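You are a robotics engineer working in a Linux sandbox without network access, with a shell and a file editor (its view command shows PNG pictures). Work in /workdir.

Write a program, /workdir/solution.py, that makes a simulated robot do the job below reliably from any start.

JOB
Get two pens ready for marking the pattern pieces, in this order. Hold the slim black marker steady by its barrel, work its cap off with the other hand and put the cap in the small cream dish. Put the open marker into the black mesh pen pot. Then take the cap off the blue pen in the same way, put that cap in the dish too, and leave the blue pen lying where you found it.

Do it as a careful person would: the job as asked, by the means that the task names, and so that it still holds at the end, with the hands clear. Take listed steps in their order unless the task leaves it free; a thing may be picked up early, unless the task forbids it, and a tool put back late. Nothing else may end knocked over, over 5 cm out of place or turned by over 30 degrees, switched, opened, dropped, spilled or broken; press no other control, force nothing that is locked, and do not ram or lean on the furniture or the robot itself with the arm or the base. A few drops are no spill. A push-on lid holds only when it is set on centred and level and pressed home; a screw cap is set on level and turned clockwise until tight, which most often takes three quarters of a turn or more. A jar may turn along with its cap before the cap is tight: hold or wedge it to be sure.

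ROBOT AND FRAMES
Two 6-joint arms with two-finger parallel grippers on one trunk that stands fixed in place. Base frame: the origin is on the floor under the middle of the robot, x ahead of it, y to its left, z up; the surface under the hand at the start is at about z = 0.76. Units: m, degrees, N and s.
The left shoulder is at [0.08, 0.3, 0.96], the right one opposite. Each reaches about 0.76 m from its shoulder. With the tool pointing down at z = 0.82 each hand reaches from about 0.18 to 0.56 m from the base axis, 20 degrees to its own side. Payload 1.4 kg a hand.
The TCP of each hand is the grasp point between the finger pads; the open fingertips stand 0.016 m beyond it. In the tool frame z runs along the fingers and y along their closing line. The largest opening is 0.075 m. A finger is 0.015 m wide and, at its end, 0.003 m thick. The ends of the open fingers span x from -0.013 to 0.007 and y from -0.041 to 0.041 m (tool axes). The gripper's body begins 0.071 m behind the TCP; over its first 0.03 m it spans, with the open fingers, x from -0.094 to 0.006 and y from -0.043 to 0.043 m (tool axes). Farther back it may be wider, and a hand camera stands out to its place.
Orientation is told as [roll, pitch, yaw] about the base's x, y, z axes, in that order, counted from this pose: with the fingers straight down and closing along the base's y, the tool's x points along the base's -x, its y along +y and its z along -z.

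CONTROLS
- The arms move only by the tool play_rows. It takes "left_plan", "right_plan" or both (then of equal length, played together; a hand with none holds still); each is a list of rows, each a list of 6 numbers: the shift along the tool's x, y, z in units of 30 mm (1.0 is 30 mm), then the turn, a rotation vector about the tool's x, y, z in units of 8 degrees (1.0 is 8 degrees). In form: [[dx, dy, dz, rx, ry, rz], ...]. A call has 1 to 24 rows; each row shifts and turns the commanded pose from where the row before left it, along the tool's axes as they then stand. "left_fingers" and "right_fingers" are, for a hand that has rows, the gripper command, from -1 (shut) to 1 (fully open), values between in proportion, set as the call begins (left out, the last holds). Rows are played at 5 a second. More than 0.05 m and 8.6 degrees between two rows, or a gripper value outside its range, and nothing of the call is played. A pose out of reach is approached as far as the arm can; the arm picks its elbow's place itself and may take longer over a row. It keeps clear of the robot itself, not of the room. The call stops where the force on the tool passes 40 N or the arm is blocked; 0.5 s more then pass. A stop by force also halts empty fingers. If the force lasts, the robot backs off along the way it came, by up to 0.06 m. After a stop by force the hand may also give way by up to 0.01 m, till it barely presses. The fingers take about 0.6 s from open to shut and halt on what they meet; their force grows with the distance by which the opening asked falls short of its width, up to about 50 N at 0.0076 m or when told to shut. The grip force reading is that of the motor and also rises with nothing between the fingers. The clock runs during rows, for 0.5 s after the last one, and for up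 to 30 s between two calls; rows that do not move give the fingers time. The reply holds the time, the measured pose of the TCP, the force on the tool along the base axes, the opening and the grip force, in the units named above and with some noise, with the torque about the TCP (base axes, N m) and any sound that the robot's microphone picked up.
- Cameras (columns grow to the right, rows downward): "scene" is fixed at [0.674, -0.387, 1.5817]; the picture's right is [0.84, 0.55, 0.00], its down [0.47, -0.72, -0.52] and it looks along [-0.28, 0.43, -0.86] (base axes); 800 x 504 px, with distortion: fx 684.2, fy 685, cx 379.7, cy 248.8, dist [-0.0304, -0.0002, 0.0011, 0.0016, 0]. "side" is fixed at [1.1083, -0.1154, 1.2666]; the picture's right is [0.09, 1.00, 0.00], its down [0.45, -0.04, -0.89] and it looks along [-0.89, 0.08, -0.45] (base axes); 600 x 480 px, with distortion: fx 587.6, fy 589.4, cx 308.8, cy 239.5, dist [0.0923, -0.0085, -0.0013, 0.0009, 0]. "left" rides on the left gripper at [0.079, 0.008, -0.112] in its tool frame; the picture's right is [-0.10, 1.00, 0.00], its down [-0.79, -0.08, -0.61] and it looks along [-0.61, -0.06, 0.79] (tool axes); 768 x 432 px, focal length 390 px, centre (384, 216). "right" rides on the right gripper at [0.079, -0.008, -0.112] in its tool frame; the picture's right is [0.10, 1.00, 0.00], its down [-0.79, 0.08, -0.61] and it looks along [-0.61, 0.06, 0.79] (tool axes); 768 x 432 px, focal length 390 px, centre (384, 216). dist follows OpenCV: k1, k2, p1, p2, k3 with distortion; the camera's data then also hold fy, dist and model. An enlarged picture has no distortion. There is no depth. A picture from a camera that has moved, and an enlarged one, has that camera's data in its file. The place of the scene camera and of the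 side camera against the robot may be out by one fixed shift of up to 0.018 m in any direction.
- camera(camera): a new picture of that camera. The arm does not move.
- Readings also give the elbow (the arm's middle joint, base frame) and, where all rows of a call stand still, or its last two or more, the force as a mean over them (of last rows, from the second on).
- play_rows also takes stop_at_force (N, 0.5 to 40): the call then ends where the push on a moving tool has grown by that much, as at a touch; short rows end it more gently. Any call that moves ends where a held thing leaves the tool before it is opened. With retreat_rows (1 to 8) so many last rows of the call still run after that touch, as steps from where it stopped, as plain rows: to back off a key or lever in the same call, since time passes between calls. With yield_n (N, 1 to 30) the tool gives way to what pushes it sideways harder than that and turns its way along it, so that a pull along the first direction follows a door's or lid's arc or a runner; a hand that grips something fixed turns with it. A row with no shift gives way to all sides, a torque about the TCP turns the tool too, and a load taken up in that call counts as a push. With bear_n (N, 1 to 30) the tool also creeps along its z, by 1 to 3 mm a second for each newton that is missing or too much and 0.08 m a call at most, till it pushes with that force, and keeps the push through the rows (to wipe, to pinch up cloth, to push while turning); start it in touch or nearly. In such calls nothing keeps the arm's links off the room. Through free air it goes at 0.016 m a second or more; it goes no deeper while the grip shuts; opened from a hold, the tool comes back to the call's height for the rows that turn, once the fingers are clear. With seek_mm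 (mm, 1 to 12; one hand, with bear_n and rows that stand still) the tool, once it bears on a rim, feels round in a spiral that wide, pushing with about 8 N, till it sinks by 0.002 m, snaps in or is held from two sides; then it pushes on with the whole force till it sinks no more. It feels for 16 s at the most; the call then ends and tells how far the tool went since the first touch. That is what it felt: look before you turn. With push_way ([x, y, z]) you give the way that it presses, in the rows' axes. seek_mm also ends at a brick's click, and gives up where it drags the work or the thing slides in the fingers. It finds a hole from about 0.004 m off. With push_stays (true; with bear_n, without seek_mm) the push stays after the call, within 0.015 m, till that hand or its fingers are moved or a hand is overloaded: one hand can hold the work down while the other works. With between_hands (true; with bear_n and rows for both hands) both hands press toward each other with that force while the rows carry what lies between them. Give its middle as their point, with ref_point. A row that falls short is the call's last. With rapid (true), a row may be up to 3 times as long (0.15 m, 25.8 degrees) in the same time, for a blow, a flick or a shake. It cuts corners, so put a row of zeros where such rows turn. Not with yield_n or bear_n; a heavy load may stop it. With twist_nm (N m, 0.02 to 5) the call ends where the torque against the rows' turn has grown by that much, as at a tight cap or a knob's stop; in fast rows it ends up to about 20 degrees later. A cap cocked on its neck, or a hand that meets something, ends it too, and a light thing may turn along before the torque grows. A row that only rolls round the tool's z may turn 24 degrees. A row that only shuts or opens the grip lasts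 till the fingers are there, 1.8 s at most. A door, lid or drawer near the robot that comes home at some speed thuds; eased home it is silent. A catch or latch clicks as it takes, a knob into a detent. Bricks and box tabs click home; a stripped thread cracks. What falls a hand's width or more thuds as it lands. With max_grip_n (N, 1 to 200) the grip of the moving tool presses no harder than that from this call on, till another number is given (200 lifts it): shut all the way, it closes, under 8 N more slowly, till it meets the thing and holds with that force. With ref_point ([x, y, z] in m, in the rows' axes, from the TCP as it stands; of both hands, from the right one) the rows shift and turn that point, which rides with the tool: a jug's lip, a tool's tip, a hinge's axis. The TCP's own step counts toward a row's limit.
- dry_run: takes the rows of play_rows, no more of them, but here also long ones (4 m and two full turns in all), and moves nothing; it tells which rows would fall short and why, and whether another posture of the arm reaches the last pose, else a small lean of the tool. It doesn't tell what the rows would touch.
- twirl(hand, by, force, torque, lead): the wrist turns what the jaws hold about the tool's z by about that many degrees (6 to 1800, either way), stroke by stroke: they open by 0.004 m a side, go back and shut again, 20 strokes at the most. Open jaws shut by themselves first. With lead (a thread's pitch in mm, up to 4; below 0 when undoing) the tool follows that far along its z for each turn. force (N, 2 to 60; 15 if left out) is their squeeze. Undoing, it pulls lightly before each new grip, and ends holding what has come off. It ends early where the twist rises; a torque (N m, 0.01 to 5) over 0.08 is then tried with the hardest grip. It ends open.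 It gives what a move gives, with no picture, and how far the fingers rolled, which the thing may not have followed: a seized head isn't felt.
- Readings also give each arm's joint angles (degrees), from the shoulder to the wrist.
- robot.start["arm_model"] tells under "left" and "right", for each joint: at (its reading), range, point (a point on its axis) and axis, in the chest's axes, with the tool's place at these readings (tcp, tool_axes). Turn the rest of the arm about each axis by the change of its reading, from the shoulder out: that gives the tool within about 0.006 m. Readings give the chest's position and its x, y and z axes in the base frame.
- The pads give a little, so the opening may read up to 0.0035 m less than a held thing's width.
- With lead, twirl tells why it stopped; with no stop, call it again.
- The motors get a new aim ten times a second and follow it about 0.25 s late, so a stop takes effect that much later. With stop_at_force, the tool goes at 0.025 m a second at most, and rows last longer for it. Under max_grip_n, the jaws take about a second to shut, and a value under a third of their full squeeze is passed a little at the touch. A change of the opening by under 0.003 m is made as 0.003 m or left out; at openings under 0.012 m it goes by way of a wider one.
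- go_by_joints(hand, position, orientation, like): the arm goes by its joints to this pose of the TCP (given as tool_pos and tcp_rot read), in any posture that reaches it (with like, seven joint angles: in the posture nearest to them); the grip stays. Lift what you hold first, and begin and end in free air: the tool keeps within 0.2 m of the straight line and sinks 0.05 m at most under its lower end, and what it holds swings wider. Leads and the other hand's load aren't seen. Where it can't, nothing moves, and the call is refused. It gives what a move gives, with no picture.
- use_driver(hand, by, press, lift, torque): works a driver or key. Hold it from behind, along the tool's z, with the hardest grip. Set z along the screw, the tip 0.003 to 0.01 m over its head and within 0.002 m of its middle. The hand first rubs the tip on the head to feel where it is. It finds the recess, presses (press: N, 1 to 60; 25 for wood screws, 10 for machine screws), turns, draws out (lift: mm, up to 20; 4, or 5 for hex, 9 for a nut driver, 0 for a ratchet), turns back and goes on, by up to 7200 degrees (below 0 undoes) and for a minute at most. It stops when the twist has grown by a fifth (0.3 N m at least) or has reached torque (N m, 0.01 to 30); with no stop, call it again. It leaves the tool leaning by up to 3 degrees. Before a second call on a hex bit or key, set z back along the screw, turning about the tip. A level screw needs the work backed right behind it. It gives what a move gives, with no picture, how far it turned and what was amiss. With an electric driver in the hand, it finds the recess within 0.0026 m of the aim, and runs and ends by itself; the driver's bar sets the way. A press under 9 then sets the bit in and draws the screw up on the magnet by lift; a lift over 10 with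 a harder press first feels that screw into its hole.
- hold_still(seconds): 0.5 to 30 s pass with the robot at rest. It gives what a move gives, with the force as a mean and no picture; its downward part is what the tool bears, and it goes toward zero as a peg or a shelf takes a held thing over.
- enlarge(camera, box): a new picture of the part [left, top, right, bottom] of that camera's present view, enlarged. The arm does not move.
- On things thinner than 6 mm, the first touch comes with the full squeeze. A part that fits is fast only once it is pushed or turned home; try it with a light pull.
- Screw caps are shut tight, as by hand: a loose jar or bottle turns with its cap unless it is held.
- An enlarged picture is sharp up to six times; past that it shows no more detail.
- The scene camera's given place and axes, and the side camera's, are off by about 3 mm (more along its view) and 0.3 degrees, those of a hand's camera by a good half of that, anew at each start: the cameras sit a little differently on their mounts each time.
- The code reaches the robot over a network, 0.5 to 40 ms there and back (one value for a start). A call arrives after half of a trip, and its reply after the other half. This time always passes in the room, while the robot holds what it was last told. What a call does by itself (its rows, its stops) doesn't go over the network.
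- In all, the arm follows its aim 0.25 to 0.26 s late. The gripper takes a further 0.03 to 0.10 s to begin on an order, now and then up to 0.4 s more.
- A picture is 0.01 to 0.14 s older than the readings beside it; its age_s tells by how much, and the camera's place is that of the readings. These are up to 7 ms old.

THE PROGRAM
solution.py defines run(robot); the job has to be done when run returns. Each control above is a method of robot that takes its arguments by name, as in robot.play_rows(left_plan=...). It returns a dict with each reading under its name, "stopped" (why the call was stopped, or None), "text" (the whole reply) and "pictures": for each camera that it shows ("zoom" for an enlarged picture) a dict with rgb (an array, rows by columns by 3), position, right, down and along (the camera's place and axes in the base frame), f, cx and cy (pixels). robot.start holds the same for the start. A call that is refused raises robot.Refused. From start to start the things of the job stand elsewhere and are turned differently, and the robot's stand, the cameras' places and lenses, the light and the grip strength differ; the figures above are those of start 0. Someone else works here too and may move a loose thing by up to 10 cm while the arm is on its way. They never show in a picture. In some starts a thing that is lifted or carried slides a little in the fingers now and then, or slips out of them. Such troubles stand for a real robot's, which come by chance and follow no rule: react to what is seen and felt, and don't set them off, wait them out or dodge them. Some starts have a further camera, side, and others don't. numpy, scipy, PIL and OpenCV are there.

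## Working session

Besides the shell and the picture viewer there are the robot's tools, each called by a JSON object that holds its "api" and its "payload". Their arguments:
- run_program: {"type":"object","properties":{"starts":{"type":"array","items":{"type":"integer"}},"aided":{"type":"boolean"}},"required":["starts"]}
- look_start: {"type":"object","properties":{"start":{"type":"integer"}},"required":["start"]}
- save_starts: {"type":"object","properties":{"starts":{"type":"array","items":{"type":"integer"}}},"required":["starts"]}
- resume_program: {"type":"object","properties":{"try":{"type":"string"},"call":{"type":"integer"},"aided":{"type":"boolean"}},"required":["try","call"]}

Start 0 reads:
time_s: 0.0
left_tool_pos: [0.3978, 0.3011, 0.8857]
left_tcp_rot: [0.4, -0.2, -0.3]
left_wrist_force: [-0.2, -0.4, 0.1]
left_ft_torque: [0.0, -0.02, 0.0]
left_gripper_width: 0.0749
left_grasp_force: 0.0
left_joint angles: [0.0, 26.7, 0.0, 93.1, 60.0, 90.4, -0.2]
left_elbow: [0.199, 0.2998, 1.196]
right_tool_pos: [0.3986, -0.3019, 0.8848]
right_tcp_rot: [-0.4, -0.5, 0.2]
right_wrist_force: [-0.5, -1.0, 1.0]
right_ft_torque: [0.01, -0.02, 0.03]
right_gripper_width: 0.0749
right_grasp_force: 0.0
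right_joint angles: [-0.1, 26.7, 0.0, 93.3, 59.5, 90.4, -0.3]
right_elbow: [0.198, -0.2999, 1.196]
chest position: [-0.0001, -0.0002, 0.9601]
chest axes: [[1.0, 0.0, 0.0], [0.0, 1.0, 0.0], [0.0, 0.0, 1.0]]
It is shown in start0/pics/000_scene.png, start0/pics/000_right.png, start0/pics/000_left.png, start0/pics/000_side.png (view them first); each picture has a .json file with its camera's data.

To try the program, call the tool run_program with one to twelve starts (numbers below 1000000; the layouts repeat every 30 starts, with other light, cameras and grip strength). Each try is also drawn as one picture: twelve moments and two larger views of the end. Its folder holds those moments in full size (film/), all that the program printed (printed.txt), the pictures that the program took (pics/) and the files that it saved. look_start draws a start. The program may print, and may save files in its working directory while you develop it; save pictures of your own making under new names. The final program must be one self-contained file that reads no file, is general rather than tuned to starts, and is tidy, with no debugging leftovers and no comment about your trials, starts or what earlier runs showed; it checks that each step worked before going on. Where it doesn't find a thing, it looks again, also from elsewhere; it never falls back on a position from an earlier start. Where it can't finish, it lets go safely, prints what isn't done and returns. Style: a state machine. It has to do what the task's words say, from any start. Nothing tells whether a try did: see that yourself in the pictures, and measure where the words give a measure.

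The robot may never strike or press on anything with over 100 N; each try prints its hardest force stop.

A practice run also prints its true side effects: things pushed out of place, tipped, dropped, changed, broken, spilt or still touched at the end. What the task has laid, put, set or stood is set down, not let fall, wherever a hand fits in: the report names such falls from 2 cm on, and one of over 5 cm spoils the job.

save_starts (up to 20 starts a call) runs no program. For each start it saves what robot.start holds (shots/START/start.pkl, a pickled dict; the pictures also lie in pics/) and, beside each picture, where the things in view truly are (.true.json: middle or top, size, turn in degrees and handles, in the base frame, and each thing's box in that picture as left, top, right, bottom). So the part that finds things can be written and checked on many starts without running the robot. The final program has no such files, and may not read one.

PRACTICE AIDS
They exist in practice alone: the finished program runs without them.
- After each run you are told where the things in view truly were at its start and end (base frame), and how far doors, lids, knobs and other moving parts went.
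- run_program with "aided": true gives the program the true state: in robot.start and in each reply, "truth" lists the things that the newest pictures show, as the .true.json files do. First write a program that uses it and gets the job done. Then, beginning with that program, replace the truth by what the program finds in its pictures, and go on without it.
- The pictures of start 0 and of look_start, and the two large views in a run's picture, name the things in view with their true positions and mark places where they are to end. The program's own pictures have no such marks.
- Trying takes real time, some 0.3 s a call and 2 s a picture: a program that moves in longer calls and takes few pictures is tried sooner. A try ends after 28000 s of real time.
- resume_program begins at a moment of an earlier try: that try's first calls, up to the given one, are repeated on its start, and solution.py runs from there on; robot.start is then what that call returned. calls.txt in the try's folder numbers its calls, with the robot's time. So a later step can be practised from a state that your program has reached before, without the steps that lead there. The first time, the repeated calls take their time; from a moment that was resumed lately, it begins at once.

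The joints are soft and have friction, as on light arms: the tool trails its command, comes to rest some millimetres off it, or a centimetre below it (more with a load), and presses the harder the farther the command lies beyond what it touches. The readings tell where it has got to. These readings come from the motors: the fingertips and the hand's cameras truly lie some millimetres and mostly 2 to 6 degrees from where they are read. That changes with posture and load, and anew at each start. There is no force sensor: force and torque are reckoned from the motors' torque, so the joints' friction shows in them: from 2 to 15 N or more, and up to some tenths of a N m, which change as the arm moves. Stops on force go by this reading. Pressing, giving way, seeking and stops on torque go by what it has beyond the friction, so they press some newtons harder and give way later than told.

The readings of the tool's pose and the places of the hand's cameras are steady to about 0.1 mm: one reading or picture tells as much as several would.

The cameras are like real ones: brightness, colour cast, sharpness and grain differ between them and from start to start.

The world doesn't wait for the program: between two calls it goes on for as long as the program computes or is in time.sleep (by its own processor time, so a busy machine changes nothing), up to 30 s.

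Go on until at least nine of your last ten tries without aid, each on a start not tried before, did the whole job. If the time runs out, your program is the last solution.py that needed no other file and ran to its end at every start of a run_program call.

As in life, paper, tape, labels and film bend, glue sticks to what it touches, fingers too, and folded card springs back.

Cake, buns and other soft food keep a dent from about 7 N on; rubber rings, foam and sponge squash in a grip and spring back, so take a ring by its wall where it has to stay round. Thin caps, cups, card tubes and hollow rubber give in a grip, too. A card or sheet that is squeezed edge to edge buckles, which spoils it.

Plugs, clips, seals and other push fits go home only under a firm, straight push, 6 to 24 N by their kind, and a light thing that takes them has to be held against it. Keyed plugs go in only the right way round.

```bash
cd /workdir; ls -laR . | head -50; cat start0/pics/*.json; nproc; free -g; python3 -c "import cv2, scipy, numpy; print(cv2.__version__, scipy.__version__, numpy.__version__)"; pip list 2>/dev/null
```

```text
.:
total 16
drwxr-xr-x  4 agent agent 4096 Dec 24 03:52 .
drwxr-xr-x 22 root  root  4096 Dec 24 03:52 ..
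drwxr-xr-x  2 agent agent 4096 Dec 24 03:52 pics
drwxr-xr-x  3 agent agent 4096 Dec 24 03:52 start0

./pics:
total 8
drwxr-xr-x 2 agent agent 4096 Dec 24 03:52 .
drwxr-xr-x 4 agent agent 4096 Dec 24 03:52 ..

./start0:
total 12
drwxr-xr-x 3 agent agent 4096 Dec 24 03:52 .
drwxr-xr-x 4 agent agent 4096 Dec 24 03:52 ..
drwxr-xr-x 2 agent agent 4096 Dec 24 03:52 pics

./start0/pics:
total 1988
drwxr-xr-x 2 agent agent   4096 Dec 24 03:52 .
drwxr-xr-x 3 agent agent   4096 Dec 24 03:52 ..
-rw-r--r-- 1 agent agent    198 Jan  1  1970 000_left.json
-rw-r--r-- 1 agent agent 500079 Jan  1  1970 000_left.png
-rw-r--r-- 1 agent agent    198 Jan  1  1970 000_right.json
-rw-r--r-- 1 agent agent 459128 Jan  1  1970 000_right.png
-rw-r--r-- 1 agent agent    274 Jan  1  1970 000_scene.json
-rw-r--r-- 1 agent agent 598463 Jan  1  1970 000_scene.png
-rw-r--r-- 1 agent agent    275 Jan  1  1970 000_side.json
-rw-r--r-- 1 agent agent 440946 Jan  1  1970 000_side.png
{"position": [0.3185, 0.3085, 0.9967], "right": [0.1021, 0.9948, 0.0074], "down": [0.785, -0.0852, 0.6136], "along": [0.6111, -0.0567, -0.7895], "f": 390.1, "cx": 384.0, "cy": 216.0, "age_s": 0.024}{"position": [0.319, -0.3101, 0.996], "right": [-0.1009, 0.9949, -0.0073], "down": [0.7818, 0.0839, 0.6179], "along": [0.6154, 0.0566, -0.7861], "f": 390.1, "cx": 384.0, "cy": 216.0, "age_s": 0.044}{"position": [0.674, -0.387, 1.5817], "right": [0.838, 0.5457, 0.0], "down": [0.4672, -0.7174, -0.5168], "along": [-0.2821, 0.4331, -0.8561], "f": 684.2, "cx": 379.7, "cy": 248.8, "fy": 685.0, "dist": [-0.0304, -0.0002, 0.0011, 0.0016, 0], "model": "radial", "age_s": 0.122}{"position": [1.1083, -0.1154, 1.2666], "right": [0.0883, 0.9961, 0.0], "down": [0.4515, -0.04, -0.8914], "along": [-0.8879, 0.0787, -0.4533], "f": 587.6, "cx": 308.8, "cy":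 239.5, "fy": 589.4, "dist": [0.0923, -0.0085, -0.0013, 0.0009, 0], "model": "radial", "age_s": 0.065}2
               total        used        free      shared  buff/cache   available
Mem:               3           0           3           0           0           3
Swap:              0           0           0
4.12.0 1.16.1 2.3.5
```

View /workdir/start0/pics/000_scene.png

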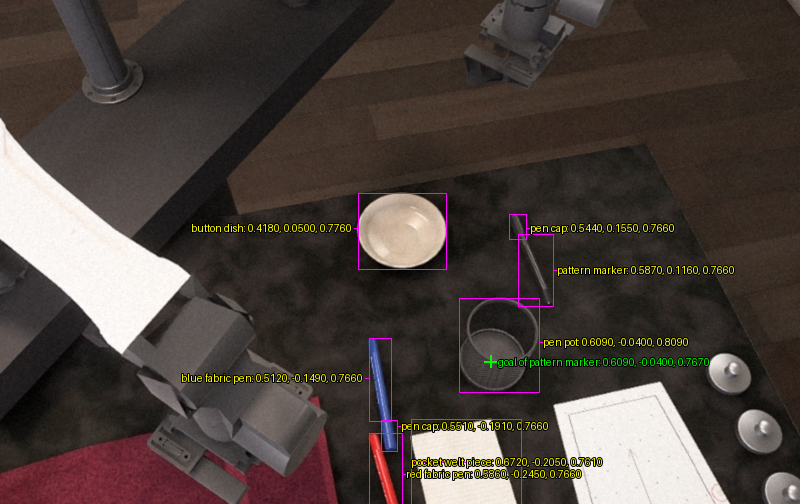

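View /workdir/start0/pics/000_right.png

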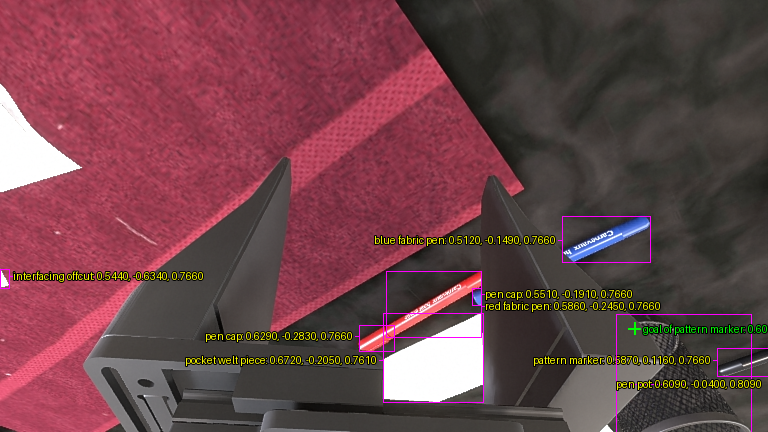

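View /workdir/start0/pics/000_left.png

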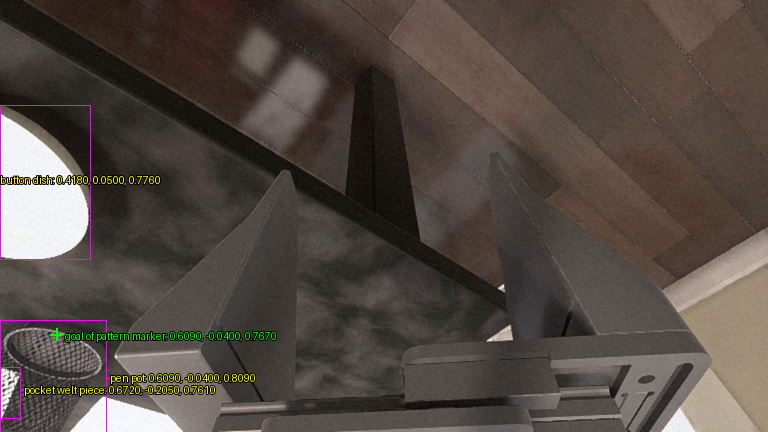

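View /workdir/start0/pics/000_side.png

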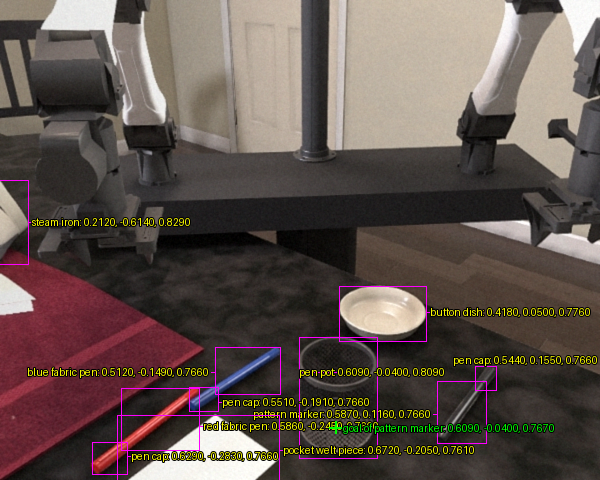

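{"api": "save_starts", "payload": {"starts": [0,1,2,3,4,5,6,7,8,9,10,11,12,13,14,15,16,17,18,19]}}

```text
shots/0: start.pkl, pics/000_scene.true.json, pics/000_right.true.json, pics/000_left.true.json, pics/000_side.true.json
shots/1: start.pkl, pics/000_scene.true.json, pics/000_right.true.json, pics/000_left.true.json, pics/000_side.true.json
shots/2: start.pkl, pics/000_scene.true.json, pics/000_right.true.json, pics/000_left.true.json, pics/000_side.true.json
shots/3: start.pkl, pics/000_scene.true.json, pics/000_right.true.json, pics/000_left.true.json, pics/000_side.true.json
shots/4: start.pkl, pics/000_scene.true.json, pics/000_right.true.json, pics/000_left.true.json, pics/000_side.true.json
shots/5: start.pkl, pics/000_scene.true.json, pics/000_right.true.json, pics/000_left.true.json, pics/000_side.true.json
shots/6: start.pkl, pics/000_scene.true.json, pics/000_right.true.json, pics/000_left.true.json, pics/000_side.true.json
shots/7: start.pkl, pics/000_scene.true.json, pics/000_right.true.json, pics/000_left.true.json, pics/000_side.true.json
shots/8: start.pkl, pics/000_scene.true.json, pics/000_right.true.json, pics/000_left.true.json, pics/000_side.true.json
shots/9: start.pkl, pics/000_scene.true.json, pics/000_right.true.json, pics/000_left.true.json, pics/000_side.true.json
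shots/10: start.pkl, pics/000_scene.true.json, pics/000_right.true.json, pics/000_left.true.json, pics/000_side.true.json
shots/11: start.pkl, pics/000_scene.true.json, pics/000_right.true.json, pics/000_left.true.json, pics/000_side.true.json
shots/12: start.pkl, pics/000_scene.true.json, pics/000_right.true.json, pics/000_left.true.json, pics/000_side.true.json
shots/13: start.pkl, pics/000_scene.true.json, pics/000_right.true.json, pics/000_left.true.json, pics/000_side.true.json
shots/14: start.pkl, pics/000_scene.true.json, pics/000_right.true.json, pics/000_left.true.json, pics/000_side.true.json
shots/15: start.pkl, pics/000_scene.true.json, pics/000_right.true.json, pics/000_left.true.json, pics/000_side.true.json
shots/16: start.pkl, pics/000_scene.true.json, pics/000_right.true.json, pics/000_left.true.json, pics/000_side.true.json
shots/17: start.pkl, pics/000_scene.true.json, pics/000_right.true.json, pics/000_left.true.json, pics/000_side.true.json
shots/18: start.pkl, pics/000_scene.true.json, pics/000_right.true.json, pics/000_left.true.json, pics/000_side.true.json
shots/19: start.pkl, pics/000_scene.true.json, pics/000_right.true.json, pics/000_left.true.json, pics/000_side.true.json
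```

```bash
cd /workdir; ls shots/0 shots/0/pics; cat shots/0/pics/000_scene.true.json; echo; python3 -c "
import pickle
d=pickle.load(open('shots/0/start.pkl','rb'))
for k,v in d.items():
    if k=='pictures':
        for c,p in v.items(): print(c,{a:(b if a!='rgb' else b.shape) for a,b in p.items()})
    else: print(k,repr(v))
"
```

```text
shots/0:
pics
start.pkl

shots/0/pics:
000_left.json
000_left.png
000_left.true.json
000_right.json
000_right.png
000_right.true.json
000_scene.json
000_scene.png
000_scene.true.json
000_side.json
000_side.png
000_side.true.json
{"time_s": 0.0, "things": [{"name": "pattern marker", "centre": [0.587, 0.116, 0.766], "size": [0.011, 0.01, 0.135], "yaw": -135.0, "tilt": 89, "foot_top_z": [0.759, 0.773], "box": [518, 234, 553, 306]}, {"name": "button dish", "centre": [0.418, 0.05, 0.776], "size": [0.12, 0.117, 0.032], "yaw": -64.0, "tilt": 0, "foot_top_z": [0.76, 0.792], "box": [358, 193, 446, 269]}, {"name": "pen pot", "centre": [0.609, -0.04, 0.809], "size": [0.08, 0.08, 0.098], "yaw": -73.0, "tilt": 0, "foot_top_z": [0.76, 0.858], "box": [459, 298, 539, 392]}, {"name": "blue fabric pen", "centre": [0.512, -0.149, 0.766], "size": [0.011, 0.01, 0.135], "yaw": -135.0, "tilt": 89, "foot_top_z": [0.759, 0.773], "box": [369, 338, 391, 421]}, {"name": "pen cap", "centre": [0.551, -0.191, 0.766], "size": [0.013, 0.013, 0.034], "yaw": -135.0, "tilt": 89, "foot_top_z": [0.759, 0.774], "box": [381, 420, 397, 451]}, {"name": "red fabric pen", "centre": [0.586, -0.245, 0.766], "size": [0.011, 0.01, 0.135], "yaw": -128.0, "tilt": 89, "foot_top_z": [0.759, 0.773], "box": [369, 433, 402, 520]}, {"name": "pen cap", "centre": [0.544, 0.155, 0.766], "size": [0.013, 0.013, 0.034], "yaw": -135.0, "tilt": 89, "foot_top_z": [0.759, 0.774], "box": [509, 214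, 526, 239]}, {"name": "pen cap", "centre": [0.629, -0.283, 0.766], "size": [0.013, 0.013, 0.034], "yaw": -128.0, "tilt": 89, "foot_top_z": [0.759, 0.774]}, {"name": "pocket welt piece", "centre": [0.672, -0.205, 0.761], "corners": [[0.7, -0.304, 0.761], [0.771, -0.233, 0.76], [0.644, -0.106, 0.76], [0.573, -0.177, 0.76]], "top_z": 0.762, "own_corners": [[0.644, -0.106, 0.76], [0.573, -0.177, 0.76], [0.7, -0.304, 0.761], [0.771, -0.233, 0.76]], "lies_open": 1.0, "box": [411, 419, 521, 520]}, {"name": "steam iron", "centre": [0.212, -0.614, 0.829], "size": [0.264, 0.122, 0.128], "yaw": 164.0, "tilt": 1, "foot_top_z": [0.764, 0.895]}, {"name": "interfacing offcut", "centre": [0.544, -0.634, 0.766], "corners": [[0.619, -0.645, 0.766], [0.6, -0.599, 0.766], [0.53, -0.6, 0.766], [0.482, -0.66, 0.767]], "top_z": 0.767, "own_corners": [[0.537, -0.597, 0.766], [0.483, -0.653, 0.767], [0.559, -0.661, 0.766], [0.619, -0.645, 0.766]], "lies_open": 1.0}]}
stopped None
text 'time_s: 0.0\nleft_tool_pos: [0.3978, 0.3011, 0.8857]\nleft_tcp_rot: [0.4, -0.2, -0.3]\nleft_wrist_force: [-0.2, -0.4, 0.1]\nleft_ft_torque: [0.0, -0.02, 0.0]\nleft_gripper_width: 0.0749\nleft_grasp_force: 0.0\nleft_joint angles: [0.0, 26.7, 0.0, 93.1, 60.0, 90.4, -0.2]\nleft_elbow: [0.199, 0.2998, 1.196]\nright_tool_pos: [0.3986, -0.3019, 0.8848]\nright_tcp_rot: [-0.4, -0.5, 0.2]\nright_wrist_force: [-0.5, -1.0, 1.0]\nright_ft_torque: [0.01, -0.02, 0.03]\nright_gripper_width: 0.0749\nright_grasp_force: 0.0\nright_joint angles: [-0.1, 26.7, 0.0, 93.3, 59.5, 90.4, -0.3]\nright_elbow: [0.198, -0.2999, 1.196]\nchest position: [-0.0001, -0.0002, 0.9601]\nchest axes: [[1.0, 0.0, 0.0], [0.0, 1.0, 0.0], [0.0, 0.0, 1.0]]'
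time_s 0.0
left_tool_pos [0.3978, 0.3011, 0.8857]
left_tcp_rot [0.4, -0.2, -0.3]
left_wrist_force [-0.2, -0.4, 0.1]
left_ft_torque [0.0, -0.02, 0.0]
left_gripper_width 0.0749
left_grasp_force 0.0
left_joint angles [0.0, 26.7, 0.0, 93.1, 60.0, 90.4, -0.2]
left_elbow [0.199, 0.2998, 1.196]
right_tool_pos [0.3986, -0.3019, 0.8848]
right_tcp_rot [-0.4, -0.5, 0.2]
right_wrist_force [-0.5, -1.0, 1.0]
right_ft_torque [0.01, -0.02, 0.03]
right_gripper_width 0.0749
right_grasp_force 0.0
right_joint angles [-0.1, 26.7, 0.0, 93.3, 59.5, 90.4, -0.3]
right_elbow [0.198, -0.2999, 1.196]
chest position [-0.0001, -0.0002, 0.9601]
chest axes [[1.0, 0.0, 0.0], [0.0, 1.0, 0.0], [0.0, 0.0, 1.0]]
scene {'position': array([ 0.674 , -0.387 ,  1.5817]), 'right': array([0.838 , 0.5457, 0.    ]), 'down': array([ 0.4672, -0.7174, -0.5168]), 'along': array([-0.2821,  0.4331, -0.8561]), 'f': 684.2, 'cx': 379.7, 'cy': 248.8, 'fy': 685.0, 'dist': array([-0.0304, -0.0002,  0.0011,  0.0016,  0.    ]), 'model': 'radial', 'age_s': 0.122, 'rgb': (504, 800, 3)}
right {'position': array([ 0.319 , -0.3101,  0.996 ]), 'right': array([-0.1009,  0.9949, -0.0073]), 'down': array([0.7818, 0.0839, 0.6179]), 'along': array([ 0.6154,  0.0566, -0.7861]), 'f': 390.1, 'cx': 384.0, 'cy': 216.0, 'age_s': 0.044, 'rgb': (432, 768, 3)}
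left {'position': array([0.3185, 0.3085, 0.9967]), 'right': array([0.1021, 0.9948, 0.0074]), 'down': array([ 0.785 , -0.0852,  0.6136]), 'along': array([ 0.6111, -0.0567, -0.7895]), 'f': 390.1, 'cx': 384.0, 'cy': 216.0, 'age_s': 0.024, 'rgb': (432, 768, 3)}
side {'position': array([ 1.1083, -0.1154,  1.2666]), 'right': array([0.0883, 0.9961, 0.    ]), 'down': array([ 0.4515, -0.04  , -0.8914]), 'along': array([-0.8879,  0.0787, -0.4533]), 'f': 587.6, 'cx': 308.8, 'cy': 239.5, 'fy': 589.4, 'dist': array([ 0.0923, -0.0085, -0.0013,  0.0009,  0.    ]), 'model': 'radial', 'age_s': 0.065, 'rgb': (480, 600, 3)}
arm_model {'left': {'at': [0.03, 26.7, 0.0, 93.14, 59.99, 90.36, -0.23], 'range': [[-148.0, 173.0], [-88.0, 118.0], [0.0, 0.0], [2.0, 175.0], [-88.0, 88.0], [2.0, 178.0], [-118.0, 118.0]], 'point': [[0.06, 0.3, -0.0409], [0.08, 0.3, 0.0], [0.08, 0.3, 0.0], [0.1986, 0.2999, 0.2358], [0.441, 0.2998, 0.166], [0.4807, 0.2998, 0.0921], [0.4413, 0.3, 0.0567]], 'axis': [[0.0, 0.0, -1.0], [0.0006, 1.0, 0.0], [0.0, 0.0, 0.0], [0.0006, 1.0, 0.0], [0.0006, 1.0, 0.0], [1.0, -0.0006, 0.003], [-0.003, -0.0063, 1.0]], 'slides': [False, False, False, False, False, False, False], 'tcp': [0.3977, 0.301, -0.0744], 'tool_axes': [[-1.0, 0.0046, -0.003], [0.0046, 1.0, 0.0063], [0.003, 0.0063, -1.0]]}, 'right': {'at': [-0.08, 26.67, 0.0, 93.32, 59.53, 90.44, -0.26], 'range': [[-148.0, 173.0], [-88.0, 118.0], [0.0, 0.0], [2.0, 175.0], [-88.0, 88.0], [2.0, 178.0], [-118.0, 118.0]], 'point': [[0.06, -0.3, -0.0409], [0.08, -0.3, 0.0], [0.08, -0.3, 0.0], [0.1985, -0.3002, 0.2359], [0.4407, -0.3005, 0.1654], [0.4808, -0.3006, 0.0918], [0.4416, -0.3008, 0.0561]], 'axis': [[0.0, 0.0, 1.0], [0.0014, 1.0, 0.0], [0.0, 0.0, 0.0], [0.0014, 1.0, 0.0], [0.0014, 1.0, 0.0], [-1.0, 0.0014, -0.0085], [0.0085, -0.0077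, -0.9999]], 'slides': [False, False, False, False, False, False, False], 'tcp': [0.3987, -0.302, -0.0752], 'tool_axes': [[-1.0, -0.0031, -0.0084], [-0.003, 1.0, -0.0077], [0.0085, -0.0077, -0.9999]]}}
```

```bash
cd /workdir; mkdir -p dev; cat > dev/mont.py <<'E'
import pickle, numpy as np, cv2, sys
def mont(ims, cols, scale=1):
    ims=[cv2.resize(i,None,fx=scale,fy=scale,interpolation=cv2.INTER_AREA) for i in ims]
    h=max(i.shape[0] for i in ims); w=max(i.shape[1] for i in ims)
    rows=(len(ims)+cols-1)//cols
    o=np.zeros((h*rows,w*cols,3),np.uint8)
    for k,i in enumerate(ims):
        o[k//cols*h:k//cols*h+i.shape[0],k%cols*w:k%cols*w+i.shape[1]]=i
    return o
if __name__=='__main__':
    for g in range(0,20,6):
        ims=[]
        for s in range(g,min(g+6,20)):
            d=pickle.load(open(f'shots/{s}/start.pkl','rb'))
            im=d['pictures']['scene']['rgb'][:,:,::-1].copy()
            cv2.putText(im,f"{s} {'side' in d['pictures']}",(10,30),0,1,(0,255,255),2)
            ims.append(im)
        cv2.imwrite(f'dev/m{g}.png',mont(ims,2,1))
E
python3 dev/mont.py
```

```text
(no output)
```

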